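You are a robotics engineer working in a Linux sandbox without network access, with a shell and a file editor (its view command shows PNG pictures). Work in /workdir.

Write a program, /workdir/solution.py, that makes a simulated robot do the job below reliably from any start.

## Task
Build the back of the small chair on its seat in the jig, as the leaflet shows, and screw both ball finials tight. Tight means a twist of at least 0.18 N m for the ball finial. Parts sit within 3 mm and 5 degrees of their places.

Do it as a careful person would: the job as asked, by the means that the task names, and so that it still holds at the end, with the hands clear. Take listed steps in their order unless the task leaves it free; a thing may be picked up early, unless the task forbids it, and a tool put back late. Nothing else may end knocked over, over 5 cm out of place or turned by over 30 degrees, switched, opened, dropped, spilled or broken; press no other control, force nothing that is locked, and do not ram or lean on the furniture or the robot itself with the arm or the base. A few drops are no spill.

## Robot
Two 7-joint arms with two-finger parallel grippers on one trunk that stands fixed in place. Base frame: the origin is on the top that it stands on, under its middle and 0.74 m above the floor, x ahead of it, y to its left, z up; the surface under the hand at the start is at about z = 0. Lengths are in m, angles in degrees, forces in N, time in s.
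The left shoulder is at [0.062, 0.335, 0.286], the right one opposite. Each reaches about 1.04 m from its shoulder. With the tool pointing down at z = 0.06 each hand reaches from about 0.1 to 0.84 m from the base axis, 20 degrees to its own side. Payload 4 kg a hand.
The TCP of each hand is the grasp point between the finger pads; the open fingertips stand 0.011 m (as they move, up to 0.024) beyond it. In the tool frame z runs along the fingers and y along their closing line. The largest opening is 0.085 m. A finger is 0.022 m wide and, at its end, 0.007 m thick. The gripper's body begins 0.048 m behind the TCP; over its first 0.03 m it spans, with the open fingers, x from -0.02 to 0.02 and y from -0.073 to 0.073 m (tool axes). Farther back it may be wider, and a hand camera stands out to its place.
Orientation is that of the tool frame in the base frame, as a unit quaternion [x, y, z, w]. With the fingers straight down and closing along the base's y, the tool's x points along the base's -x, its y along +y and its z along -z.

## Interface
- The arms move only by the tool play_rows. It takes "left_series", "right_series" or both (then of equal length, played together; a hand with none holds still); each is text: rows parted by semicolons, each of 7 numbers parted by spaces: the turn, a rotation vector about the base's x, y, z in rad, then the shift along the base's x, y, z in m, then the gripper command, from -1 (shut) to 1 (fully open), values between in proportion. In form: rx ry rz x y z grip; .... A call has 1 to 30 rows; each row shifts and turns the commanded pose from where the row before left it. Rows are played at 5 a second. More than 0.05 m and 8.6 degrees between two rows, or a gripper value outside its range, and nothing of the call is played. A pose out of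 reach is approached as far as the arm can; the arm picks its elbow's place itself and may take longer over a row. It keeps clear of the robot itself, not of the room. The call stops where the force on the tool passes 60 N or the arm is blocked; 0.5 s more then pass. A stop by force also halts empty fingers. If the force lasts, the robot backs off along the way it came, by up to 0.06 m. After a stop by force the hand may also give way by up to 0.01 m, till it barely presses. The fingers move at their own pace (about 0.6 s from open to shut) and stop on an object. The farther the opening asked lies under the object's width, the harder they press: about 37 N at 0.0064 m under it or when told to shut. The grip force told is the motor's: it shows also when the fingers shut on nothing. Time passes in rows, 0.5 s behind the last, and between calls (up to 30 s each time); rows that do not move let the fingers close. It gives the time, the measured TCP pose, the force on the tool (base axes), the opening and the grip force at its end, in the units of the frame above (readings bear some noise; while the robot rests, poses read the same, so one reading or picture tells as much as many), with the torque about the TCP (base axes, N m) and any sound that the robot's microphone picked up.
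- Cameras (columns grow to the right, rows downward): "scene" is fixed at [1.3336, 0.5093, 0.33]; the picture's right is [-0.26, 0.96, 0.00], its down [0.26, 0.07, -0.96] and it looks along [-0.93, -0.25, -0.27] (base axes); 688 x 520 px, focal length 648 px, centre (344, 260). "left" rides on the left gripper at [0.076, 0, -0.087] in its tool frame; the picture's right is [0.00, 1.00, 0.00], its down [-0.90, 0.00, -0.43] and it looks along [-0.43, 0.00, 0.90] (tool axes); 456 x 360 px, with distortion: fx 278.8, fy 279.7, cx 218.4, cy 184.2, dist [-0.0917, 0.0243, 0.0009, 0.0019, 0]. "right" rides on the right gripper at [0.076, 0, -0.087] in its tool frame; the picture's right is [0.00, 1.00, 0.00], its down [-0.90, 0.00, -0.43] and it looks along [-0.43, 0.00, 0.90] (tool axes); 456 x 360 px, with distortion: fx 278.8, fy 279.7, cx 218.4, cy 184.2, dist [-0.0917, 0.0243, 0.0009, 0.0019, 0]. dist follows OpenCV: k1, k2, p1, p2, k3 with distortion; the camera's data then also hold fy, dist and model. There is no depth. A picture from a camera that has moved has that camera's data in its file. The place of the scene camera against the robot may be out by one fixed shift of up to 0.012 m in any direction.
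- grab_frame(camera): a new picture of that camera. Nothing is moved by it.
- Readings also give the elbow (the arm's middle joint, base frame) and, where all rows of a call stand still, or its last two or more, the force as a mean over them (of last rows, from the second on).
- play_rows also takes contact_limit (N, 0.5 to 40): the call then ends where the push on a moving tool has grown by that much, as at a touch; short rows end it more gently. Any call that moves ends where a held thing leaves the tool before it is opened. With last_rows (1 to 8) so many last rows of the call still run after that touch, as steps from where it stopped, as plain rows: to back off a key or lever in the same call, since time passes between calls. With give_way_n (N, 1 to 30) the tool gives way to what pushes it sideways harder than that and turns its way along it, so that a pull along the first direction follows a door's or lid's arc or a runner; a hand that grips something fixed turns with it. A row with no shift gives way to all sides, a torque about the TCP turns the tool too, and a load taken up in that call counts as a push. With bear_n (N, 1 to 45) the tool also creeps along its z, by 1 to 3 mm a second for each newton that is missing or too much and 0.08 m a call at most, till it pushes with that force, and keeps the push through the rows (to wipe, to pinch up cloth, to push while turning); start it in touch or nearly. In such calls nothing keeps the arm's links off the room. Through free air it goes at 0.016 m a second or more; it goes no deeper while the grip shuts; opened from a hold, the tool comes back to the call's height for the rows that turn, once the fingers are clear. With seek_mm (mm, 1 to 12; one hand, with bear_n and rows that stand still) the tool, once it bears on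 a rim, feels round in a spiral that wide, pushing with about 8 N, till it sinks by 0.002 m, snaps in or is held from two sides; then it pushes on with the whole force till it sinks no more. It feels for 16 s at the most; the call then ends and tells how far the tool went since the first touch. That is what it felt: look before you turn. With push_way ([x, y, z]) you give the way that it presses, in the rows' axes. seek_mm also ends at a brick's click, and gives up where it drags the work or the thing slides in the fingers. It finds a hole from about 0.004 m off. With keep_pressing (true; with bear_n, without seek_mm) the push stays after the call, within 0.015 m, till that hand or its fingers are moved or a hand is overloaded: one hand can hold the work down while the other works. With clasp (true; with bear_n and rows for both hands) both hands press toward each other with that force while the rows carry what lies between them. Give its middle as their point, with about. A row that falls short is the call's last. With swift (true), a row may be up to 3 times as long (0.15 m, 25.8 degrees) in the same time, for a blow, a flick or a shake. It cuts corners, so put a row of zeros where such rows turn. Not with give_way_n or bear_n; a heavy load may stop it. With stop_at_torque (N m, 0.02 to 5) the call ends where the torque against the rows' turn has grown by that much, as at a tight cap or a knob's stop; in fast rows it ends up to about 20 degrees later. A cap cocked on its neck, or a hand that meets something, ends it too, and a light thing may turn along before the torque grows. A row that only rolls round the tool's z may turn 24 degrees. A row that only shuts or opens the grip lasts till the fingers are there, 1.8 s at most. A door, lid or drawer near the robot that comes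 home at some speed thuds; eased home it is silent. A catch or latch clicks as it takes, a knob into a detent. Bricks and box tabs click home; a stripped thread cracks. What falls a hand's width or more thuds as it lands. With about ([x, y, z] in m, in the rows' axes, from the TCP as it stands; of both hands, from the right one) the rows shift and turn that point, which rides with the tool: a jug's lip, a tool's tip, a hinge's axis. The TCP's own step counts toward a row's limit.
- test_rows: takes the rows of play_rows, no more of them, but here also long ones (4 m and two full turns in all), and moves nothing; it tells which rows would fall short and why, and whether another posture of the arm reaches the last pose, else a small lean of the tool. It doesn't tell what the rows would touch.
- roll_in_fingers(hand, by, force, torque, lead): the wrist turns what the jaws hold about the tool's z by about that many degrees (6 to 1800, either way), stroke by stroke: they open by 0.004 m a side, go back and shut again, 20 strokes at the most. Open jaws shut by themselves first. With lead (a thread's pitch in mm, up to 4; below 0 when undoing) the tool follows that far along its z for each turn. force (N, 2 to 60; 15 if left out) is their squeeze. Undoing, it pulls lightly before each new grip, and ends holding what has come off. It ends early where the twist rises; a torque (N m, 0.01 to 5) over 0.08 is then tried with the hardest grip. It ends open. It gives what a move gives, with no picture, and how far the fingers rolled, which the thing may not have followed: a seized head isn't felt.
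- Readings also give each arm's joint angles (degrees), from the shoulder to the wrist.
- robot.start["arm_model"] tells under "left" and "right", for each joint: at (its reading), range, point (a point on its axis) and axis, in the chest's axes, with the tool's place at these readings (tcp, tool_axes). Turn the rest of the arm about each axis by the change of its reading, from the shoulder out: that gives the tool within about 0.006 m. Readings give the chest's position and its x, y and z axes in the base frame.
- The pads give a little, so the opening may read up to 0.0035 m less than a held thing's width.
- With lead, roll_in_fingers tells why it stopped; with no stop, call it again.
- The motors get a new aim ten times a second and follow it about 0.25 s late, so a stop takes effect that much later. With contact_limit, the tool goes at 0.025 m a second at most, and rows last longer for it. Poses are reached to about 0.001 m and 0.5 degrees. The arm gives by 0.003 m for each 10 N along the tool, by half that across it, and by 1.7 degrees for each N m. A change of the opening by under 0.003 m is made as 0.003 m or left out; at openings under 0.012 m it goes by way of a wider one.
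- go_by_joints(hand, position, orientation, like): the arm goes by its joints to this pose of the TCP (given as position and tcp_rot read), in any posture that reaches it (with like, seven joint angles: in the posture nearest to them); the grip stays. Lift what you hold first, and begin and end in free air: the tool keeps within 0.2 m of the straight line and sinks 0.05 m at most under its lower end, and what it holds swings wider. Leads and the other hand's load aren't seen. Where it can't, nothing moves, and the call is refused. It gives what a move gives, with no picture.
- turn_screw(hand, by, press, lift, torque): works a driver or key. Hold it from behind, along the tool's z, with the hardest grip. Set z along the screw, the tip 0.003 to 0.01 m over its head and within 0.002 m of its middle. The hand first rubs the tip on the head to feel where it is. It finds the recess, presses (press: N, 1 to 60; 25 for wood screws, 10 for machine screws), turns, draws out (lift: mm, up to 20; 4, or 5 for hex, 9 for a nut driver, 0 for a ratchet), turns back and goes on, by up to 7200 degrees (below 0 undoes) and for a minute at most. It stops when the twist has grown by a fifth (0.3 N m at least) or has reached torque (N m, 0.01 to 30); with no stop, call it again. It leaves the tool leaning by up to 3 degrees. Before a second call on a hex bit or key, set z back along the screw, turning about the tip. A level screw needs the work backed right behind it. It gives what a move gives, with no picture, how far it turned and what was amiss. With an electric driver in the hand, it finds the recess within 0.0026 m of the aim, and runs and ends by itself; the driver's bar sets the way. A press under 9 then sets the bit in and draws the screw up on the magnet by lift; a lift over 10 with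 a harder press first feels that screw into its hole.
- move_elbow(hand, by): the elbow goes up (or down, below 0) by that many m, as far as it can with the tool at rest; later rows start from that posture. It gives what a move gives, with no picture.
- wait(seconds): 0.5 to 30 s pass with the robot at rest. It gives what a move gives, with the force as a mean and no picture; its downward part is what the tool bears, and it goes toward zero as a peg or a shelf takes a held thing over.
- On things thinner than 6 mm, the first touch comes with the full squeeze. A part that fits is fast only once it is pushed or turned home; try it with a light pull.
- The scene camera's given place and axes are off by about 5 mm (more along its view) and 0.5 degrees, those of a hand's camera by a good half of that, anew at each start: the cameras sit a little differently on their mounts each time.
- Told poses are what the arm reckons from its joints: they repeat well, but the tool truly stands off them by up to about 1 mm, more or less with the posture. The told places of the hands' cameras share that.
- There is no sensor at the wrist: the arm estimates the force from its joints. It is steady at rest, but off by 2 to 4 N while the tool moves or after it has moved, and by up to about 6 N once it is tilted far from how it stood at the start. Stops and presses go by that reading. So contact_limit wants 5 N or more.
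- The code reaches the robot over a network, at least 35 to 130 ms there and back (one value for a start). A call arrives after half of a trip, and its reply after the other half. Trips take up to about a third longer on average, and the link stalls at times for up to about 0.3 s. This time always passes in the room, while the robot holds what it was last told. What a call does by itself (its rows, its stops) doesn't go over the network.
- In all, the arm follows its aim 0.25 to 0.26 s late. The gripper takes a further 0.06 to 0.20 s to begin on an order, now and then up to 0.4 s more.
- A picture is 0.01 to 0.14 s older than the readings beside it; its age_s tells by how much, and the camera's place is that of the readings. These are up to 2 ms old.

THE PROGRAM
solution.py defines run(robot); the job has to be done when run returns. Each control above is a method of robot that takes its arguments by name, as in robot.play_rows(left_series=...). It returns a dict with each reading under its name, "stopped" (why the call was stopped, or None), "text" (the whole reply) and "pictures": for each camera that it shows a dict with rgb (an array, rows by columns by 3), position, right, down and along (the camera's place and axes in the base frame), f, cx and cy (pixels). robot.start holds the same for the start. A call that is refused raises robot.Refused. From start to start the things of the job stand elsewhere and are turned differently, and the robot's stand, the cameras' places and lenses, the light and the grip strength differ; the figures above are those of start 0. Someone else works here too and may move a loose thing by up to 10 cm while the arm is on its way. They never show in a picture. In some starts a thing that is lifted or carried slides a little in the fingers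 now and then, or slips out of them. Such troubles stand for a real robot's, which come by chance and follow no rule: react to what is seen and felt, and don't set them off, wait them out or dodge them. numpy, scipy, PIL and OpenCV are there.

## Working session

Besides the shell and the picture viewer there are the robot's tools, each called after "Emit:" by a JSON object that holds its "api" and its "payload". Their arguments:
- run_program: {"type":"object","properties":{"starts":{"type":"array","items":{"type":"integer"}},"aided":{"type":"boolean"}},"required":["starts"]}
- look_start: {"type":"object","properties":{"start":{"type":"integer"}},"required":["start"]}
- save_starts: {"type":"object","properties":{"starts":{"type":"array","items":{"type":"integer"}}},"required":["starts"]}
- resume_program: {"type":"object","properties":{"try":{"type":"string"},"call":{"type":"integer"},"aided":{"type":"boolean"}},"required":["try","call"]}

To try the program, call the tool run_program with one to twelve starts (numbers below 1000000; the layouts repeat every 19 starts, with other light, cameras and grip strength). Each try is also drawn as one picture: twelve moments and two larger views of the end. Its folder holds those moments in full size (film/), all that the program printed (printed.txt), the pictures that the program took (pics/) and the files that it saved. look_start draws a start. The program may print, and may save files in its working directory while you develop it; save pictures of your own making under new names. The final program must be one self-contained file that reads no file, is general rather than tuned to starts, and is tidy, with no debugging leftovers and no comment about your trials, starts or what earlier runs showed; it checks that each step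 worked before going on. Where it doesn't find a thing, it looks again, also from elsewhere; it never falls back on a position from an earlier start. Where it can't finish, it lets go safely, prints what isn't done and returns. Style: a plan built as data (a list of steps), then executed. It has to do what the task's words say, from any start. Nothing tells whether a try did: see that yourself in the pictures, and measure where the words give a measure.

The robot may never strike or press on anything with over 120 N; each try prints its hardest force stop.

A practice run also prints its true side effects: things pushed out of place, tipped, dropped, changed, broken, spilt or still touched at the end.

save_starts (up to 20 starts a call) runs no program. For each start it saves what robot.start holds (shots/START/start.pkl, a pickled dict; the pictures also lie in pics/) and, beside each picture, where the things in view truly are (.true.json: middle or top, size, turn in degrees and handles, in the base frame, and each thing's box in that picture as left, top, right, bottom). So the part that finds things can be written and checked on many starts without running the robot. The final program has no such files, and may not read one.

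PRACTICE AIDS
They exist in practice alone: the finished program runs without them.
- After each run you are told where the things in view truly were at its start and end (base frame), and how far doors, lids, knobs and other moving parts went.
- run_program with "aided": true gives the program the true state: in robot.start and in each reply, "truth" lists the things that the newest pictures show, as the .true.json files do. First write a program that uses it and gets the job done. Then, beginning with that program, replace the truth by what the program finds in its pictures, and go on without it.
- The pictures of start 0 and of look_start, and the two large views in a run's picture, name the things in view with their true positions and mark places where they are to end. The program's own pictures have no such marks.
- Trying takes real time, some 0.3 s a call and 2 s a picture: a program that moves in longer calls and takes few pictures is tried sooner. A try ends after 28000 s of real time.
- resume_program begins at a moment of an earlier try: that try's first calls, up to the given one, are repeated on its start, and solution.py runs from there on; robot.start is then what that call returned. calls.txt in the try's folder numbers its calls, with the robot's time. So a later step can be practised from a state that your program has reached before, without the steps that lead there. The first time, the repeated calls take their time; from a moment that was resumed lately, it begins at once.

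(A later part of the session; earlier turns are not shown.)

View /tmp/sc6.png

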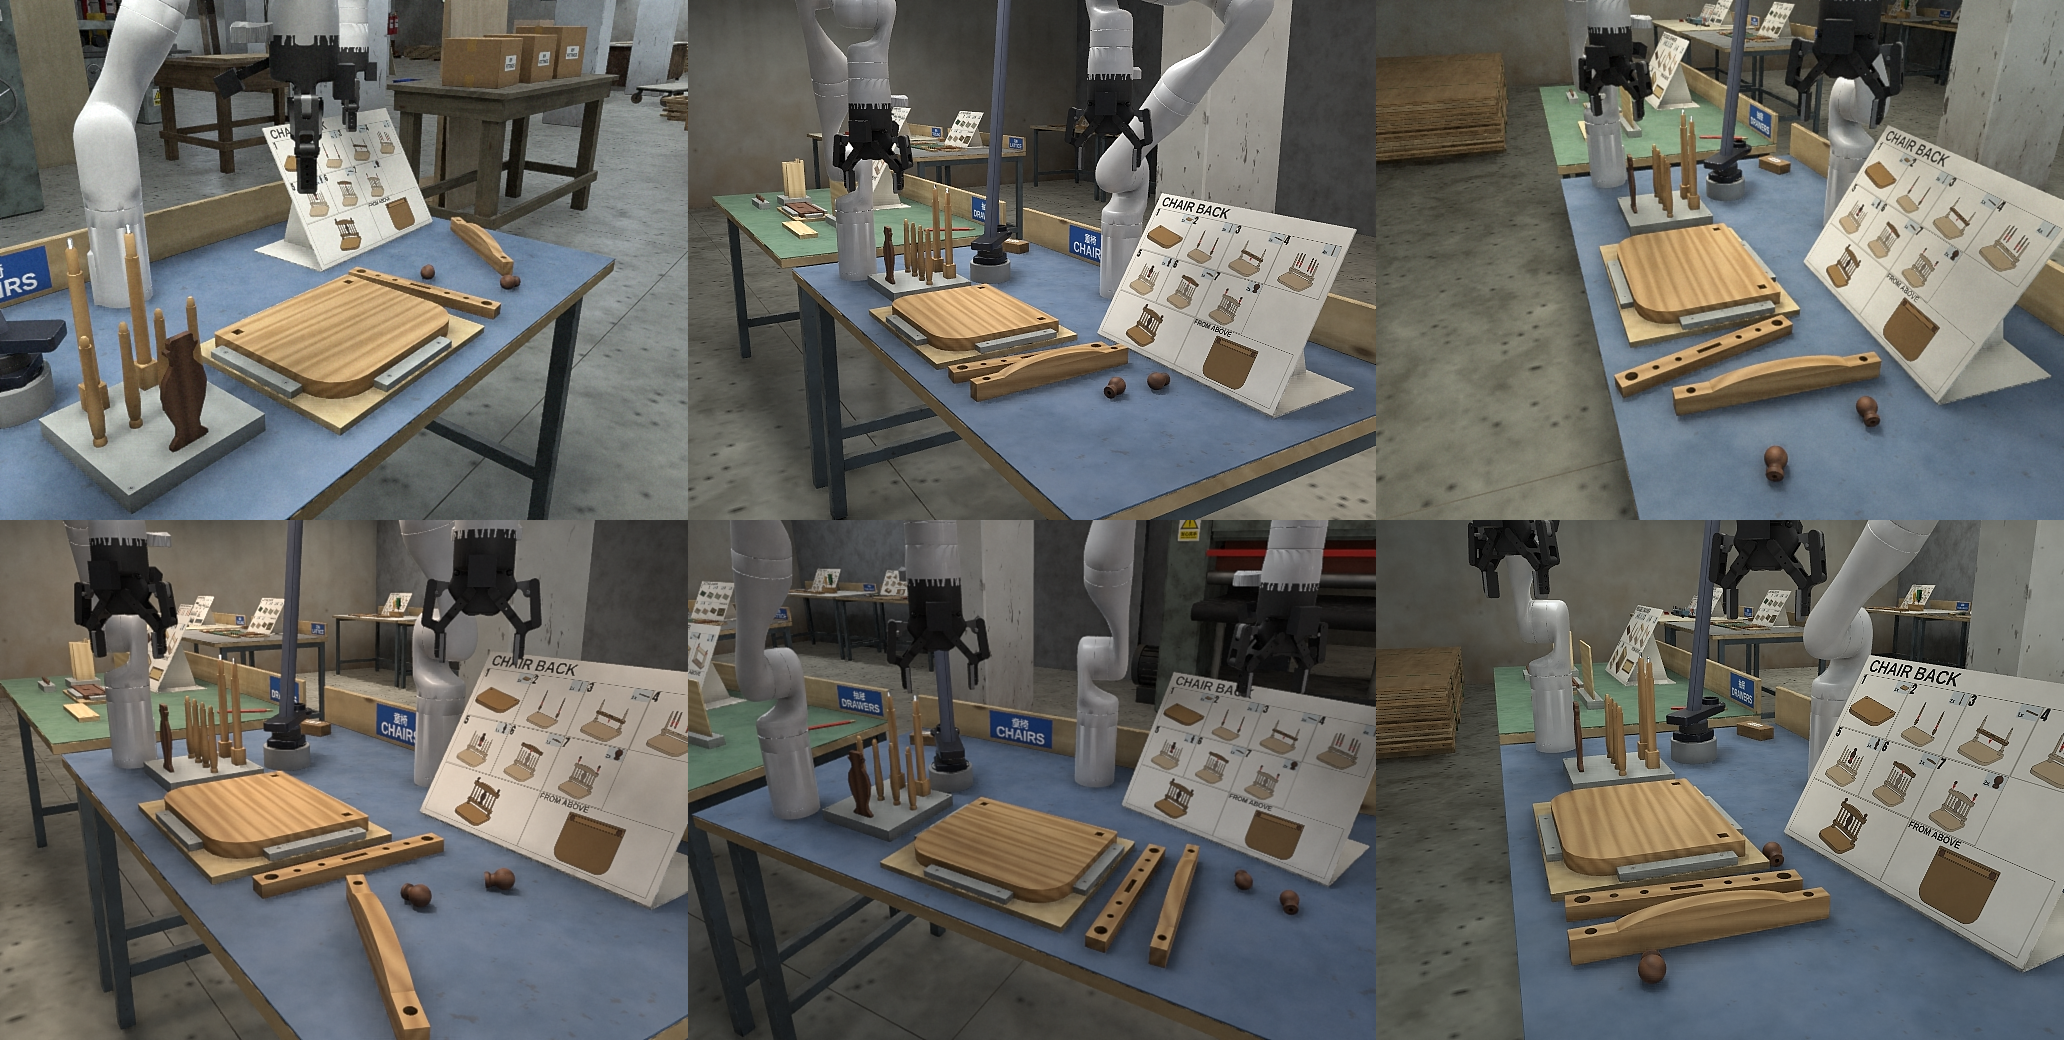

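View /tmp/sc12.png

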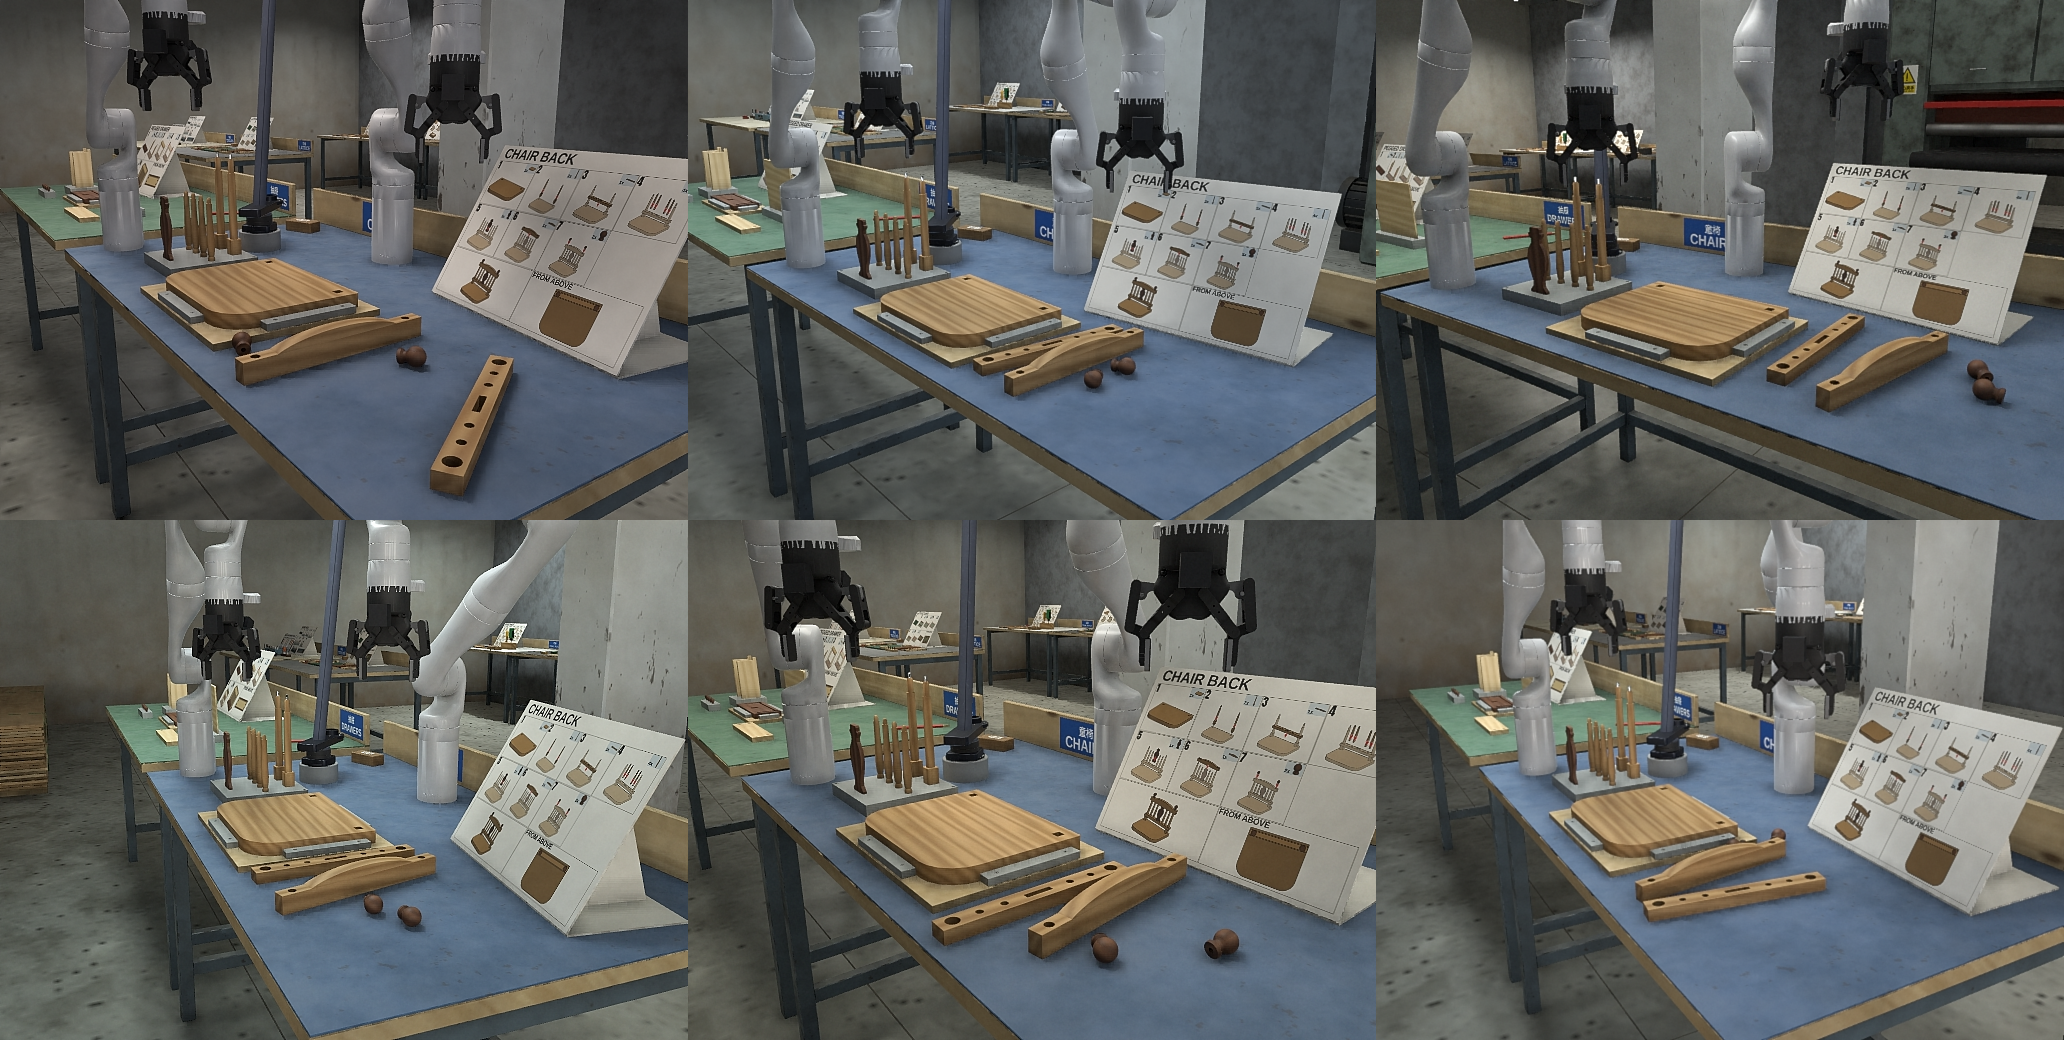

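```bash
cd /workdir; cat > /tmp/lay.py <<'E'
import json,pickle,numpy as np
for s in range(19):
    T={}
    th=json.load(open(f'shots/{s}/pics/000_scene.true.json'))['things']
    d=pickle.load(open(f'shots/{s}/start.pkl','rb'))
    seat=[t for t in th if 'seat' in t['name']][0]
    c=np.array(seat['centre']);a=np.radians(seat['yaw'])
    R=np.array([[np.cos(a),np.sin(a),0],[-np.sin(a),np.cos(a),0],[0,0,1]])
    print('== ',s,'seat',seat['centre'],seat['yaw'],seat['size'],'L',d['left_position'],'R',d['right_position'],'cam',d['pictures']['scene']['position'], d['arm_model']['left']['point'][0])
    for t in th:
        if t is seat: continue
        p=R@(np.array(t['centre'])-c*[1,1,0])
        print('   %-18s'%t['name'],t['centre'],np.round(p,3),t['yaw'],t['yaw']-seat['yaw'],t['size'],t['tilt'])
E
python3 /tmp/lay.py
```

```text
==  0 seat [0.431, 0.134, 0.025] 45.0 [0.3, 0.24, 0.025] L [0.4582, 0.4282, 0.2858] R [0.3752, -0.0289, 0.2853] cam [1.3336 0.5093 0.33  ] [0.06, 0.33, -0.1283]
   chair post         [0.12, -0.049, 0.123] [-0.349  0.091  0.123] 45.0 0.0 [0.024, 0.024, 0.233] 0
   chair post         [0.17, 0.0, 0.123] [-0.279  0.09   0.123] 45.0 0.0 [0.024, 0.024, 0.233] 0
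   lower back rail    [0.611, 0.271, 0.01] [ 0.224 -0.03   0.01 ] -44.0 -89.0 [0.29, 0.03, 0.02] 0
   turned spindle     [0.144, -0.117, 0.084] [-0.38   0.025  0.084] 45.0 0.0 [0.017, 0.017, 0.143] 0
   turned spindle     [0.175, -0.086, 0.084] [-0.337  0.025  0.084] 45.0 0.0 [0.017, 0.017, 0.143] 0
   turned spindle     [0.206, -0.055, 0.084] [-0.293  0.025  0.084] 45.0 0.0 [0.017, 0.017, 0.143] 0
   turned spindle     [0.238, -0.024, 0.084] [-0.248  0.025  0.084] 45.0 0.0 [0.017, 0.017, 0.143] 0
   vase splat         [0.24, -0.12, 0.084] [-0.315 -0.045  0.084] 45.0 0.0 [0.056, 0.008, 0.143] 0
   arched crest rail  [0.699, 0.371, 0.023] [ 0.357 -0.022  0.023] -67.0 -112.0 [0.296, 0.022, 0.046] 0
   ball finial        [0.853, 0.418, 0.013] [ 0.499 -0.098  0.013] -98.0 -143.0 [0.027, 0.026, 0.038] 83
   ball finial        [0.391, 0.351, 0.013] [0.125 0.182 0.013] 32.0 -13.0 [0.027, 0.026, 0.038] 83
   leaflet            [0.41, 0.599, 0.133] [0.314 0.344 0.133] 39.0 -6.0 [0.42, 0.193, 0.265] 0
==  1 seat [0.431, 0.134, 0.025] 45.0 [0.3, 0.24, 0.025] L [0.4285, 0.334, 0.3265] R [0.3758, -0.0109, 0.3418] cam [1.3614 0.2865 0.3253] [0.06, 0.33, -0.1283]
   chair post         [0.12, -0.05, 0.123] [-0.35   0.09   0.123] 45.0 0.0 [0.024, 0.024, 0.233] 0
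   chair post         [0.17, 0.0, 0.123] [-0.279  0.09   0.123] 45.0 0.0 [0.024, 0.024, 0.233] 0
   lower back rail    [0.599, 0.276, 0.01] [ 0.219 -0.018  0.01 ] 137.0 92.0 [0.29, 0.03, 0.02] 0
   turned spindle     [0.144, -0.117, 0.084] [-0.38   0.025  0.084] 45.0 0.0 [0.017, 0.017, 0.143] 0
   turned spindle     [0.175, -0.086, 0.084] [-0.337  0.025  0.084] 45.0 0.0 [0.017, 0.017, 0.143] 0
   turned spindle     [0.206, -0.055, 0.084] [-0.293  0.025  0.084] 45.0 0.0 [0.017, 0.017, 0.143] 0
   turned spindle     [0.238, -0.024, 0.084] [-0.248  0.025  0.084] 45.0 0.0 [0.017, 0.017, 0.143] 0
   vase splat         [0.24, -0.12, 0.084] [-0.315 -0.045  0.084] 45.0 0.0 [0.056, 0.008, 0.143] 0
   arched crest rail  [0.649, 0.338, 0.023] [ 0.298 -0.01   0.023] 129.0 84.0 [0.296, 0.022, 0.046] 0
   ball finial        [0.812, 0.437, 0.013] [ 0.484 -0.055  0.013] 10.0 -35.0 [0.027, 0.026, 0.038] 83
   ball finial        [0.624, 0.458, 0.013] [0.366 0.093 0.013] 114.0 69.0 [0.027, 0.026, 0.038] 83
   leaflet            [0.324, 0.582, 0.133] [0.241 0.392 0.133] 45.0 0.0 [0.42, 0.193, 0.265] 0
==  2 seat [0.431, 0.134, 0.025] 45.0 [0.3, 0.24, 0.025] L [0.3498, 0.2984, 0.3438] R [0.3756, -0.0178, 0.2795] cam [1.3837 0.416  0.3801] [0.06, 0.33, -0.1283]
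   chair post         [0.12, -0.05, 0.123] [-0.35   0.09   0.123] 45.0 0.0 [0.024, 0.024, 0.233] 0
   chair post         [0.17, 0.0, 0.123] [-0.279  0.09   0.123] 45.0 0.0 [0.024, 0.024, 0.233] 0
   lower back rail    [0.609, 0.279, 0.01] [ 0.228 -0.023  0.01 ] 137.0 92.0 [0.29, 0.03, 0.02] 0
   turned spindle     [0.144, -0.117, 0.084] [-0.38   0.025  0.084] 45.0 0.0 [0.017, 0.017, 0.143] 0
   turned spindle     [0.175, -0.086, 0.084] [-0.337  0.025  0.084] 45.0 0.0 [0.017, 0.017, 0.143] 0
   turned spindle     [0.206, -0.055, 0.084] [-0.293  0.025  0.084] 45.0 0.0 [0.017, 0.017, 0.143] 0
   turned spindle     [0.238, -0.024, 0.084] [-0.248  0.025  0.084] 45.0 0.0 [0.017, 0.017, 0.143] 0
   vase splat         [0.24, -0.12, 0.084] [-0.315 -0.045  0.084] 45.0 0.0 [0.056, 0.008, 0.143] 0
   arched crest rail  [0.63, 0.374, 0.023] [0.31  0.029 0.023] -38.0 -83.0 [0.296, 0.022, 0.046] 0
   ball finial        [0.719, 0.418, 0.013] [ 0.404 -0.003  0.013] 37.0 -8.0 [0.027, 0.026, 0.038] 83
   ball finial        [0.664, 0.483, 0.013] [0.412 0.082 0.013] -148.0 -193.0 [0.027, 0.026, 0.038] 83
   leaflet            [0.414, 0.607, 0.133] [0.322 0.346 0.133] 55.0 10.0 [0.42, 0.193, 0.265] 0
==  3 seat [0.431, 0.134, 0.025] 45.0 [0.3, 0.24, 0.025] L [0.4688, 0.4515, 0.3036] R [0.3757, -0.0186, 0.2669] cam [1.2705 0.5498 0.4453] [0.06, 0.33, -0.1283]
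   chair post         [0.12, -0.05, 0.123] [-0.35   0.09   0.123] 45.0 0.0 [0.024, 0.024, 0.233] 0
   chair post         [0.17, 0.0, 0.123] [-0.279  0.09   0.123] 45.0 0.0 [0.024, 0.024, 0.233] 0
   lower back rail    [0.601, 0.3, 0.01] [ 0.238 -0.003  0.01 ] 132.0 87.0 [0.29, 0.03, 0.02] 0
   turned spindle     [0.144, -0.117, 0.084] [-0.38   0.025  0.084] 45.0 0.0 [0.017, 0.017, 0.143] 0
   turned spindle     [0.175, -0.086, 0.084] [-0.337  0.025  0.084] 45.0 0.0 [0.017, 0.017, 0.143] 0
   turned spindle     [0.206, -0.055, 0.084] [-0.293  0.025  0.084] 45.0 0.0 [0.017, 0.017, 0.143] 0
   turned spindle     [0.238, -0.024, 0.084] [-0.248  0.025  0.084] 45.0 0.0 [0.017, 0.017, 0.143] 0
   vase splat         [0.24, -0.12, 0.084] [-0.315 -0.045  0.084] 45.0 0.0 [0.056, 0.008, 0.143] 0
   arched crest rail  [0.664, 0.336, 0.023] [ 0.308 -0.022  0.023] 139.0 94.0 [0.296, 0.022, 0.046] 0
   ball finial        [0.64, 0.457, 0.013] [0.376 0.081 0.013] 57.0 12.0 [0.027, 0.026, 0.038] 83
   ball finial        [0.829, 0.41, 0.013] [ 0.477 -0.086  0.013] -98.0 -143.0 [0.027, 0.026, 0.038] 83
   leaflet            [0.39, 0.497, 0.133] [0.228 0.286 0.133] 48.0 3.0 [0.42, 0.193, 0.265] 0
==  4 seat [0.431, 0.134, 0.025] 45.0 [0.3, 0.24, 0.025] L [0.429, 0.457, 0.2725] R [0.3752, 0.0295, 0.3454] cam [1.4466 0.2241 0.4327] [0.06, 0.33, -0.1283]
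   chair post         [0.12, -0.05, 0.123] [-0.35   0.09   0.123] 45.0 0.0 [0.024, 0.024, 0.233] 0
   chair post         [0.17, 0.0, 0.123] [-0.279  0.09   0.123] 45.0 0.0 [0.024, 0.024, 0.233] 0
   lower back rail    [0.564, 0.385, 0.01] [0.272 0.083 0.01 ] 151.0 106.0 [0.29, 0.03, 0.02] 0
   turned spindle     [0.144, -0.117, 0.084] [-0.38   0.025  0.084] 45.0 0.0 [0.017, 0.017, 0.143] 0
   turned spindle     [0.175, -0.086, 0.084] [-0.337  0.025  0.084] 45.0 0.0 [0.017, 0.017, 0.143] 0
   turned spindle     [0.206, -0.055, 0.084] [-0.293  0.025  0.084] 45.0 0.0 [0.017, 0.017, 0.143] 0
   turned spindle     [0.238, -0.024, 0.084] [-0.248  0.025  0.084] 45.0 0.0 [0.017, 0.017, 0.143] 0
   vase splat         [0.24, -0.12, 0.084] [-0.315 -0.045  0.084] 45.0 0.0 [0.056, 0.008, 0.143] 0
   arched crest rail  [0.823, 0.374, 0.023] [ 0.447 -0.107  0.023] -137.0 -182.0 [0.296, 0.022, 0.046] 0
   ball finial        [0.694, 0.41, 0.013] [0.381 0.009 0.013] 139.0 94.0 [0.027, 0.026, 0.038] 83
   ball finial        [0.547, 0.555, 0.013] [0.38  0.216 0.013] -29.0 -74.0 [0.027, 0.026, 0.038] 83
   leaflet            [0.347, 0.597, 0.133] [0.268 0.387 0.133] 47.0 2.0 [0.42, 0.193, 0.265] 0
==  5 seat [0.361, 0.064, 0.025] 45.0 [0.3, 0.24, 0.025] L [0.4763, 0.2611, 0.2894] R [0.4425, -0.1234, 0.3387] cam [1.6217 0.5219 0.5367] [0.06, 0.33, -0.1283]
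   chair post         [0.049, -0.12, 0.123] [-0.351  0.091  0.123] 45.0 0.0 [0.024, 0.024, 0.233] 0
   chair post         [0.099, -0.071, 0.123] [-0.281  0.09   0.123] 45.0 0.0 [0.024, 0.024, 0.233] 0
   lower back rail    [0.514, 0.211, 0.01] [ 0.212 -0.004  0.01 ] 136.0 91.0 [0.29, 0.03, 0.02] 0
   turned spindle     [0.074, -0.188, 0.084] [-0.381  0.025  0.084] 45.0 0.0 [0.017, 0.017, 0.143] 0
   turned spindle     [0.105, -0.157, 0.084] [-0.337  0.025  0.084] 45.0 0.0 [0.017, 0.017, 0.143] 0
   turned spindle     [0.136, -0.126, 0.084] [-0.293  0.025  0.084] 45.0 0.0 [0.017, 0.017, 0.143] 0
   turned spindle     [0.167, -0.095, 0.084] [-0.25   0.025  0.084] 45.0 0.0 [0.017, 0.017, 0.143] 0
   vase splat         [0.17, -0.191, 0.084] [-0.315 -0.045  0.084] 45.0 0.0 [0.056, 0.008, 0.143] 0
   arched crest rail  [0.566, 0.251, 0.023] [ 0.277 -0.013  0.023] 139.0 94.0 [0.296, 0.022, 0.046] 0
   ball finial        [0.63, 0.368, 0.013] [0.405 0.025 0.013] -116.0 -161.0 [0.027, 0.026, 0.038] 83
   ball finial        [0.606, 0.303, 0.013] [ 0.342 -0.004  0.013] 65.0 20.0 [0.027, 0.026, 0.038] 83
   leaflet            [0.38, 0.546, 0.133] [0.354 0.327 0.133] 57.0 12.0 [0.42, 0.193, 0.265] 0
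==  6 seat [0.431, 0.134, 0.025] 45.0 [0.3, 0.24, 0.025] L [0.4777, 0.5813, 0.2673] R [0.3758, -0.0049, 0.2966] cam [ 0.3541 -0.7053  0.462 ] [0.06, 0.33, -0.1283]
   chair post         [0.12, -0.05, 0.123] [-0.35   0.09   0.123] 45.0 0.0 [0.024, 0.024, 0.233] 0
   chair post         [0.17, 0.0, 0.123] [-0.279  0.09   0.123] 45.0 0.0 [0.024, 0.024, 0.233] 0
   lower back rail    [0.583, 0.301, 0.01] [0.226 0.011 0.01 ] -39.0 -84.0 [0.29, 0.03, 0.02] 0
   turned spindle     [0.144, -0.117, 0.084] [-0.38   0.025  0.084] 45.0 0.0 [0.017, 0.017, 0.143] 0
   turned spindle     [0.175, -0.086, 0.084] [-0.337  0.025  0.084] 45.0 0.0 [0.017, 0.017, 0.143] 0
   turned spindle     [0.206, -0.055, 0.084] [-0.293  0.025  0.084] 45.0 0.0 [0.017, 0.017, 0.143] 0
   turned spindle     [0.238, -0.024, 0.084] [-0.248  0.025  0.084] 45.0 0.0 [0.017, 0.017, 0.143] 0
   vase splat         [0.24, -0.12, 0.084] [-0.315 -0.045  0.084] 45.0 0.0 [0.056, 0.008, 0.143] 0
   arched crest rail  [0.757, 0.534, 0.023] [0.513 0.052 0.023] 96.0 51.0 [0.296, 0.022, 0.046] 0
   ball finial        [0.755, 0.326, 0.013] [ 0.365 -0.093  0.013] -62.0 -107.0 [0.027, 0.026, 0.038] 83
   ball finial        [0.615, 0.385, 0.013] [0.308 0.047 0.013] -18.0 -63.0 [0.027, 0.026, 0.038] 83
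   leaflet            [0.486, 0.645, 0.133] [0.4   0.322 0.133] 47.0 2.0 [0.42, 0.193, 0.265] 0
==  7 seat [0.361, 0.064, 0.025] 45.0 [0.3, 0.24, 0.025] L [0.4208, 0.3439, 0.3393] R [0.4526, -0.0801, 0.2897] cam [1.6472 0.5085 0.4756] [0.06, 0.33, -0.1283]
   chair post         [0.049, -0.12, 0.123] [-0.351  0.091  0.123] 45.0 0.0 [0.024, 0.024, 0.233] 0
   chair post         [0.099, -0.071, 0.123] [-0.281  0.09   0.123] 45.0 0.0 [0.024, 0.024, 0.233] 0
   lower back rail    [0.533, 0.238, 0.01] [0.245 0.001 0.01 ] 128.0 83.0 [0.29, 0.03, 0.02] 0
   turned spindle     [0.074, -0.188, 0.084] [-0.381  0.025  0.084] 45.0 0.0 [0.017, 0.017, 0.143] 0
   turned spindle     [0.105, -0.157, 0.084] [-0.337  0.025  0.084] 45.0 0.0 [0.017, 0.017, 0.143] 0
   turned spindle     [0.136, -0.126, 0.084] [-0.293  0.025  0.084] 45.0 0.0 [0.017, 0.017, 0.143] 0
   turned spindle     [0.167, -0.095, 0.084] [-0.25   0.025  0.084] 45.0 0.0 [0.017, 0.017, 0.143] 0
   vase splat         [0.17, -0.191, 0.084] [-0.315 -0.045  0.084] 45.0 0.0 [0.056, 0.008, 0.143] 0
   arched crest rail  [0.576, 0.285, 0.023] [0.308 0.004 0.023] 136.0 91.0 [0.296, 0.022, 0.046] 0
   ball finial        [0.57, 0.454, 0.013] [0.424 0.128 0.013] 56.0 11.0 [0.027, 0.026, 0.038] 83
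   ball finial        [0.612, 0.391, 0.013] [0.409 0.054 0.013] -113.0 -158.0 [0.027, 0.026, 0.038] 83
   leaflet            [0.424, 0.539, 0.133] [0.38  0.291 0.133] 46.0 1.0 [0.42, 0.193, 0.265] 0
==  8 seat [0.431, 0.134, 0.025] 45.0 [0.3, 0.24, 0.025] L [0.4868, 0.4025, 0.3468] R [0.3739, -0.0422, 0.2846] cam [1.2065 0.5815 0.5192] [0.06, 0.33, -0.1283]
   chair post         [0.12, -0.049, 0.123] [-0.349  0.091  0.123] 45.0 0.0 [0.024, 0.024, 0.233] 0
   chair post         [0.17, 0.0, 0.123] [-0.279  0.09   0.123] 45.0 0.0 [0.024, 0.024, 0.233] 0
   lower back rail    [0.625, 0.277, 0.01] [ 0.238 -0.036  0.01 ] -32.0 -77.0 [0.29, 0.03, 0.02] 0
   turned spindle     [0.144, -0.117, 0.084] [-0.38   0.025  0.084] 45.0 0.0 [0.017, 0.017, 0.143] 0
   turned spindle     [0.175, -0.086, 0.084] [-0.337  0.025  0.084] 45.0 0.0 [0.017, 0.017, 0.143] 0
   turned spindle     [0.206, -0.055, 0.084] [-0.293  0.025  0.084] 45.0 0.0 [0.017, 0.017, 0.143] 0
   turned spindle     [0.238, -0.024, 0.084] [-0.248  0.025  0.084] 45.0 0.0 [0.017, 0.017, 0.143] 0
   vase splat         [0.24, -0.12, 0.084] [-0.315 -0.045  0.084] 45.0 0.0 [0.056, 0.008, 0.143] 0
   arched crest rail  [0.646, 0.397, 0.023] [0.338 0.034 0.023] 131.0 86.0 [0.296, 0.022, 0.046] 0
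   ball finial        [0.644, 0.518, 0.013] [0.422 0.121 0.013] -59.0 -104.0 [0.027, 0.026, 0.038] 83
   ball finial        [0.776, 0.441, 0.013] [ 0.461 -0.027  0.013] -72.0 -117.0 [0.027, 0.026, 0.038] 83
   leaflet            [0.362, 0.521, 0.133] [0.225 0.322 0.133] 44.0 -1.0 [0.42, 0.193, 0.265] 0
==  9 seat [0.361, 0.064, 0.025] 45.0 [0.3, 0.24, 0.025] L [0.4377, 0.4052, 0.2893] R [0.4518, -0.0843, 0.2877] cam [1.3117 0.4251 0.3804] [0.06, 0.33, -0.1283]
   chair post         [0.049, -0.12, 0.123] [-0.351  0.091  0.123] 45.0 0.0 [0.024, 0.024, 0.233] 0
   chair post         [0.099, -0.071, 0.123] [-0.281  0.09   0.123] 45.0 0.0 [0.024, 0.024, 0.233] 0
   lower back rail    [0.498, 0.256, 0.01] [0.233 0.039 0.01 ] 134.0 89.0 [0.29, 0.03, 0.02] 0
   turned spindle     [0.073, -0.188, 0.084] [-0.382  0.025  0.084] 45.0 0.0 [0.017, 0.017, 0.143] 0
   turned spindle     [0.105, -0.157, 0.084] [-0.337  0.025  0.084] 45.0 0.0 [0.017, 0.017, 0.143] 0
   turned spindle     [0.136, -0.126, 0.084] [-0.293  0.025  0.084] 45.0 0.0 [0.017, 0.017, 0.143] 0
   turned spindle     [0.167, -0.095, 0.084] [-0.25   0.025  0.084] 45.0 0.0 [0.017, 0.017, 0.143] 0
   vase splat         [0.17, -0.191, 0.084] [-0.315 -0.045  0.084] 45.0 0.0 [0.056, 0.008, 0.143] 0
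   arched crest rail  [0.715, 0.328, 0.023] [ 0.437 -0.064  0.023] -158.0 -203.0 [0.296, 0.022, 0.046] 0
   ball finial        [0.581, 0.351, 0.013] [0.359 0.047 0.013] 143.0 98.0 [0.027, 0.026, 0.038] 83
   ball finial        [0.514, 0.45, 0.013] [0.381 0.165 0.013] -177.0 -222.0 [0.027, 0.026, 0.038] 83
   leaflet            [0.323, 0.537, 0.133] [0.308 0.361 0.133] 47.0 2.0 [0.42, 0.193, 0.265] 0
==  10 seat [0.361, 0.064, 0.025] 45.0 [0.3, 0.24, 0.025] L [0.498, 0.4355, 0.3148] R [0.3732, -0.0436, 0.3202] cam [ 1.2106 -0.1143  0.5068] [0.06, 0.33, -0.1283]
   chair post         [0.049, -0.12, 0.123] [-0.351  0.091  0.123] 45.0 0.0 [0.024, 0.024, 0.233] 0
   chair post         [0.099, -0.071, 0.123] [-0.281  0.09   0.123] 45.0 0.0 [0.024, 0.024, 0.233] 0
   lower back rail    [0.525, 0.217, 0.01] [ 0.224 -0.008  0.01 ] 137.0 92.0 [0.29, 0.03, 0.02] 0
   turned spindle     [0.073, -0.188, 0.084] [-0.382  0.025  0.084] 45.0 0.0 [0.017, 0.017, 0.143] 0
   turned spindle     [0.105, -0.157, 0.084] [-0.337  0.025  0.084] 45.0 0.0 [0.017, 0.017, 0.143] 0
   turned spindle     [0.136, -0.126, 0.084] [-0.293  0.025  0.084] 45.0 0.0 [0.017, 0.017, 0.143] 0
   turned spindle     [0.167, -0.095, 0.084] [-0.25   0.025  0.084] 45.0 0.0 [0.017, 0.017, 0.143] 0
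   vase splat         [0.17, -0.191, 0.084] [-0.315 -0.045  0.084] 45.0 0.0 [0.056, 0.008, 0.143] 0
   arched crest rail  [0.565, 0.277, 0.023] [0.295 0.006 0.023] 142.0 97.0 [0.296, 0.022, 0.046] 0
   ball finial        [0.545, 0.404, 0.013] [0.371 0.11  0.013] 65.0 20.0 [0.027, 0.026, 0.038] 83
   ball finial        [0.615, 0.438, 0.013] [0.444 0.085 0.013] -121.0 -166.0 [0.027, 0.026, 0.038] 83
   leaflet            [0.352, 0.52, 0.133] [0.316 0.329 0.133] 29.0 -16.0 [0.42, 0.193, 0.265] 0
==  11 seat [0.431, 0.134, 0.025] 45.0 [0.3, 0.24, 0.025] L [0.4266, 0.3365, 0.3398] R [0.458, -0.0396, 0.3626] cam [1.2055 0.6519 0.3888] [0.06, 0.33, -0.1283]
   chair post         [0.12, -0.05, 0.123] [-0.35   0.09   0.123] 45.0 0.0 [0.024, 0.024, 0.233] 0
   chair post         [0.17, 0.0, 0.123] [-0.279  0.09   0.123] 45.0 0.0 [0.024, 0.024, 0.233] 0
   lower back rail    [0.583, 0.304, 0.01] [0.228 0.013 0.01 ] 130.0 85.0 [0.29, 0.03, 0.02] 0
   turned spindle     [0.144, -0.117, 0.084] [-0.38   0.025  0.084] 45.0 0.0 [0.017, 0.017, 0.143] 0
   turned spindle     [0.175, -0.086, 0.084] [-0.337  0.025  0.084] 45.0 0.0 [0.017, 0.017, 0.143] 0
   turned spindle     [0.206, -0.055, 0.084] [-0.293  0.025  0.084] 45.0 0.0 [0.017, 0.017, 0.143] 0
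   turned spindle     [0.238, -0.024, 0.084] [-0.248  0.025  0.084] 45.0 0.0 [0.017, 0.017, 0.143] 0
   vase splat         [0.24, -0.12, 0.084] [-0.315 -0.045  0.084] 45.0 0.0 [0.056, 0.008, 0.143] 0
   arched crest rail  [0.644, 0.36, 0.023] [0.31  0.009 0.023] 135.0 90.0 [0.296, 0.022, 0.046] 0
   ball finial        [0.737, 0.349, 0.013] [ 0.368 -0.064  0.013] 124.0 79.0 [0.027, 0.026, 0.038] 83
   ball finial        [0.43, 0.356, 0.013] [0.156 0.158 0.013] -52.0 -97.0 [0.027, 0.026, 0.038] 83
   leaflet            [0.371, 0.561, 0.133] [0.26  0.344 0.133] 55.0 10.0 [0.42, 0.193, 0.265] 0
==  12 seat [0.431, 0.134, 0.025] 45.0 [0.3, 0.24, 0.025] L [0.42, 0.4649, 0.2588] R [0.3757, -0.0258, 0.3379] cam [1.4327 0.4992 0.3349] [0.06, 0.33, -0.1283]
   chair post         [0.12, -0.05, 0.123] [-0.35   0.09   0.123] 45.0 0.0 [0.024, 0.024, 0.233] 0
   chair post         [0.17, 0.0, 0.123] [-0.279  0.09   0.123] 45.0 0.0 [0.024, 0.024, 0.233] 0
   lower back rail    [0.787, 0.517, 0.01] [0.523 0.019 0.01 ] 168.0 123.0 [0.29, 0.03, 0.02] 0
   turned spindle     [0.144, -0.117, 0.084] [-0.38   0.025  0.084] 45.0 0.0 [0.017, 0.017, 0.143] 0
   turned spindle     [0.175, -0.086, 0.084] [-0.337  0.025  0.084] 45.0 0.0 [0.017, 0.017, 0.143] 0
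   turned spindle     [0.206, -0.055, 0.084] [-0.293  0.025  0.084] 45.0 0.0 [0.017, 0.017, 0.143] 0
   turned spindle     [0.238, -0.024, 0.084] [-0.248  0.025  0.084] 45.0 0.0 [0.017, 0.017, 0.143] 0
   vase splat         [0.24, -0.12, 0.084] [-0.315 -0.045  0.084] 45.0 0.0 [0.056, 0.008, 0.143] 0
   arched crest rail  [0.638, 0.327, 0.023] [ 0.283 -0.01   0.023] 138.0 93.0 [0.296, 0.022, 0.046] 0
   ball finial        [0.649, 0.195, 0.013] [ 0.197 -0.111  0.013] -64.0 -109.0 [0.027, 0.026, 0.038] 83
   ball finial        [0.65, 0.432, 0.013] [0.366 0.056 0.013] 166.0 121.0 [0.027, 0.026, 0.038] 83
   leaflet            [0.419, 0.638, 0.133] [0.348 0.365 0.133] 37.0 -8.0 [0.42, 0.193, 0.265] 0
==  13 seat [0.431, 0.134, 0.025] 45.0 [0.3, 0.24, 0.025] L [0.4795, 0.4551, 0.274] R [0.3754, -0.0191, 0.3156] cam [1.7063 0.3833 0.4818] [0.06, 0.33, -0.1283]
   chair post         [0.12, -0.05, 0.123] [-0.35   0.09   0.123] 45.0 0.0 [0.024, 0.024, 0.233] 0
   chair post         [0.17, 0.0, 0.123] [-0.279  0.09   0.123] 45.0 0.0 [0.024, 0.024, 0.233] 0
   lower back rail    [0.581, 0.314, 0.01] [0.233 0.021 0.01 ] 128.0 83.0 [0.29, 0.03, 0.02] 0
   turned spindle     [0.144, -0.117, 0.084] [-0.38   0.025  0.084] 45.0 0.0 [0.017, 0.017, 0.143] 0
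   turned spindle     [0.175, -0.086, 0.084] [-0.337  0.025  0.084] 45.0 0.0 [0.017, 0.017, 0.143] 0
   turned spindle     [0.206, -0.055, 0.084] [-0.293  0.025  0.084] 45.0 0.0 [0.017, 0.017, 0.143] 0
   turned spindle     [0.238, -0.024, 0.084] [-0.248  0.025  0.084] 45.0 0.0 [0.017, 0.017, 0.143] 0
   vase splat         [0.24, -0.12, 0.084] [-0.315 -0.045  0.084] 45.0 0.0 [0.056, 0.008, 0.143] 0
   arched crest rail  [0.635, 0.361, 0.023] [0.305 0.016 0.023] 136.0 91.0 [0.296, 0.022, 0.046] 0
   ball finial        [0.702, 0.386, 0.013] [ 0.37  -0.013  0.013] 75.0 30.0 [0.027, 0.026, 0.038] 83
   ball finial        [0.651, 0.433, 0.013] [0.367 0.056 0.013] 155.0 110.0 [0.027, 0.026, 0.038] 83
   leaflet            [0.407, 0.591, 0.133] [0.306 0.34  0.133] 54.0 9.0 [0.42, 0.193, 0.265] 0
==  14 seat [0.431, 0.134, 0.025] 45.0 [0.3, 0.24, 0.025] L [0.3736, 0.4693, 0.3649] R [0.3761, 0.0003, 0.2562] cam [1.3661 0.0423 0.356 ] [0.06, 0.33, -0.1283]
   chair post         [0.12, -0.05, 0.123] [-0.35   0.09   0.123] 45.0 0.0 [0.024, 0.024, 0.233] 0
   chair post         [0.17, 0.0, 0.123] [-0.279  0.09   0.123] 45.0 0.0 [0.024, 0.024, 0.233] 0
   lower back rail    [0.56, 0.345, 0.01] [0.24  0.058 0.01 ] 135.0 90.0 [0.29, 0.03, 0.02] 0
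   turned spindle     [0.144, -0.117, 0.084] [-0.38   0.025  0.084] 45.0 0.0 [0.017, 0.017, 0.143] 0
   turned spindle     [0.175, -0.086, 0.084] [-0.337  0.025  0.084] 45.0 0.0 [0.017, 0.017, 0.143] 0
   turned spindle     [0.206, -0.055, 0.084] [-0.293  0.025  0.084] 45.0 0.0 [0.017, 0.017, 0.143] 0
   turned spindle     [0.238, -0.024, 0.084] [-0.248  0.025  0.084] 45.0 0.0 [0.017, 0.017, 0.143] 0
   vase splat         [0.24, -0.12, 0.084] [-0.315 -0.045  0.084] 45.0 0.0 [0.056, 0.008, 0.143] 0
   arched crest rail  [0.666, 0.408, 0.023] [0.36  0.028 0.023] 121.0 76.0 [0.296, 0.022, 0.046] 0
   ball finial        [0.754, 0.502, 0.013] [0.489 0.032 0.013] -47.0 -92.0 [0.027, 0.026, 0.038] 83
   ball finial        [0.698, 0.527, 0.013] [0.467 0.089 0.013] -95.0 -140.0 [0.027, 0.026, 0.038] 83
   leaflet            [0.366, 0.584, 0.133] [0.272 0.364 0.133] 36.0 -9.0 [0.42, 0.193, 0.265] 0
==  15 seat [0.431, 0.134, 0.025] 45.0 [0.3, 0.24, 0.025] L [0.4289, 0.3338, 0.3186] R [0.3756, -0.0299, 0.2994] cam [1.6151 0.7564 0.4312] [0.06, 0.33, -0.1283]
   chair post         [0.12, -0.05, 0.123] [-0.35   0.09   0.123] 45.0 0.0 [0.024, 0.024, 0.233] 0
   chair post         [0.17, 0.0, 0.123] [-0.279  0.09   0.123] 45.0 0.0 [0.024, 0.024, 0.233] 0
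   lower back rail    [0.574, 0.297, 0.01] [0.216 0.014 0.01 ] 137.0 92.0 [0.29, 0.03, 0.02] 0
   turned spindle     [0.144, -0.117, 0.084] [-0.38   0.025  0.084] 45.0 0.0 [0.017, 0.017, 0.143] 0
   turned spindle     [0.175, -0.086, 0.084] [-0.337  0.025  0.084] 45.0 0.0 [0.017, 0.017, 0.143] 0
   turned spindle     [0.206, -0.055, 0.084] [-0.293  0.025  0.084] 45.0 0.0 [0.017, 0.017, 0.143] 0
   turned spindle     [0.238, -0.024, 0.084] [-0.248  0.025  0.084] 45.0 0.0 [0.017, 0.017, 0.143] 0
   vase splat         [0.24, -0.12, 0.084] [-0.315 -0.045  0.084] 45.0 0.0 [0.056, 0.008, 0.143] 0
   arched crest rail  [0.648, 0.371, 0.023] [0.321 0.014 0.023] 148.0 103.0 [0.296, 0.022, 0.046] 0
   ball finial        [0.735, 0.479, 0.013] [0.459 0.029 0.013] 136.0 91.0 [0.027, 0.026, 0.038] 83
   ball finial        [0.715, 0.417, 0.013] [ 0.401 -0.001  0.013] 123.0 78.0 [0.027, 0.026, 0.038] 83
   leaflet            [0.467, 0.64, 0.133] [0.383 0.332 0.133] 36.0 -9.0 [0.42, 0.193, 0.265] 0
==  16 seat [0.396, 0.099, 0.025] 45.0 [0.3, 0.24, 0.025] L [0.535, 0.4205, 0.3077] R [0.4523, -0.0816, 0.3083] cam [1.312  0.3561 0.3827] [0.06, 0.33, -0.1283]
   chair post         [0.085, -0.085, 0.123] [-0.35   0.09   0.123] 45.0 0.0 [0.024, 0.024, 0.233] 0
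   chair post         [0.134, -0.035, 0.123] [-0.28   0.091  0.123] 45.0 0.0 [0.024, 0.024, 0.233] 0
   lower back rail    [0.581, 0.248, 0.01] [ 0.236 -0.025  0.01 ] 135.0 90.0 [0.29, 0.03, 0.02] 0
   turned spindle     [0.109, -0.153, 0.084] [-0.381  0.025  0.084] 45.0 0.0 [0.017, 0.017, 0.143] 0
   turned spindle     [0.14, -0.122, 0.084] [-0.337  0.025  0.084] 45.0 0.0 [0.017, 0.017, 0.143] 0
   turned spindle     [0.171, -0.091, 0.084] [-0.293  0.025  0.084] 45.0 0.0 [0.017, 0.017, 0.143] 0
   turned spindle     [0.202, -0.059, 0.084] [-0.249  0.025  0.084] 45.0 0.0 [0.017, 0.017, 0.143] 0
   vase splat         [0.205, -0.156, 0.084] [-0.315 -0.045  0.084] 45.0 0.0 [0.056, 0.008, 0.143] 0
   arched crest rail  [0.578, 0.348, 0.023] [0.305 0.047 0.023] 145.0 100.0 [0.296, 0.022, 0.046] 0
   ball finial        [0.665, 0.467, 0.013] [0.45  0.07  0.013] -138.0 -183.0 [0.027, 0.026, 0.038] 83
   ball finial        [0.693, 0.338, 0.013] [ 0.379 -0.041  0.013] 109.0 64.0 [0.027, 0.026, 0.038] 83
   leaflet            [0.371, 0.523, 0.133] [0.282 0.317 0.133] 47.0 2.0 [0.42, 0.193, 0.265] 0
==  17 seat [0.396, 0.099, 0.025] 45.0 [0.3, 0.24, 0.025] L [0.5114, 0.413, 0.2738] R [0.3761, -0.0098, 0.3461] cam [1.6355 0.6039 0.5031] [0.06, 0.33, -0.1283]
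   chair post         [0.085, -0.085, 0.123] [-0.35   0.09   0.123] 45.0 0.0 [0.024, 0.024, 0.233] 0
   chair post         [0.134, -0.035, 0.123] [-0.28   0.091  0.123] 45.0 0.0 [0.024, 0.024, 0.233] 0
   lower back rail    [0.654, 0.347, 0.01] [ 0.358 -0.007  0.01 ] 126.0 81.0 [0.29, 0.03, 0.02] 0
   turned spindle     [0.109, -0.153, 0.084] [-0.381  0.025  0.084] 45.0 0.0 [0.017, 0.017, 0.143] 0
   turned spindle     [0.14, -0.122, 0.084] [-0.337  0.025  0.084] 45.0 0.0 [0.017, 0.017, 0.143] 0
   turned spindle     [0.171, -0.091, 0.084] [-0.293  0.025  0.084] 45.0 0.0 [0.017, 0.017, 0.143] 0
   turned spindle     [0.202, -0.059, 0.084] [-0.249  0.025  0.084] 45.0 0.0 [0.017, 0.017, 0.143] 0
   vase splat         [0.205, -0.156, 0.084] [-0.315 -0.045  0.084] 45.0 0.0 [0.056, 0.008, 0.143] 0
   arched crest rail  [0.573, 0.289, 0.023] [0.26  0.009 0.023] 143.0 98.0 [0.296, 0.022, 0.046] 0
   ball finial        [0.467, 0.297, 0.013] [0.19  0.09  0.013] 52.0 7.0 [0.027, 0.026, 0.038] 83
   ball finial        [0.404, 0.361, 0.013] [0.191 0.18  0.013] -94.0 -139.0 [0.027, 0.026, 0.038] 83
   leaflet            [0.4, 0.615, 0.133] [0.368 0.362 0.133] 43.0 -2.0 [0.42, 0.193, 0.265] 0
==  18 seat [0.431, 0.134, 0.025] 45.0 [0.3, 0.24, 0.025] L [0.4591, 0.3488, 0.2628] R [0.4554, -0.066, 0.2901] cam [1.3678 0.1397 0.3379] [0.06, 0.33, -0.1283]
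   chair post         [0.12, -0.05, 0.123] [-0.35   0.09   0.123] 45.0 0.0 [0.024, 0.024, 0.233] 0
   chair post         [0.17, 0.0, 0.123] [-0.279  0.09   0.123] 45.0 0.0 [0.024, 0.024, 0.233] 0
   lower back rail    [0.599, 0.274, 0.01] [ 0.218 -0.02   0.01 ] 136.0 91.0 [0.29, 0.03, 0.02] 0
   turned spindle     [0.144, -0.117, 0.084] [-0.38   0.025  0.084] 45.0 0.0 [0.017, 0.017, 0.143] 0
   turned spindle     [0.175, -0.086, 0.084] [-0.337  0.025  0.084] 45.0 0.0 [0.017, 0.017, 0.143] 0
   turned spindle     [0.206, -0.055, 0.084] [-0.293  0.025  0.084] 45.0 0.0 [0.017, 0.017, 0.143] 0
   turned spindle     [0.238, -0.024, 0.084] [-0.248  0.025  0.084] 45.0 0.0 [0.017, 0.017, 0.143] 0
   vase splat         [0.24, -0.12, 0.084] [-0.315 -0.045  0.084] 45.0 0.0 [0.056, 0.008, 0.143] 0
   arched crest rail  [0.636, 0.385, 0.023] [0.322 0.033 0.023] -29.0 -74.0 [0.296, 0.022, 0.046] 0
   ball finial        [0.84, 0.348, 0.013] [ 0.441 -0.138  0.013] -103.0 -148.0 [0.027, 0.026, 0.038] 83
   ball finial        [0.774, 0.441, 0.013] [ 0.46  -0.025  0.013] -102.0 -147.0 [0.027, 0.026, 0.038] 83
   leaflet            [0.395, 0.605, 0.133] [0.308 0.359 0.133] 38.0 -7.0 [0.42, 0.193, 0.265] 0
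```

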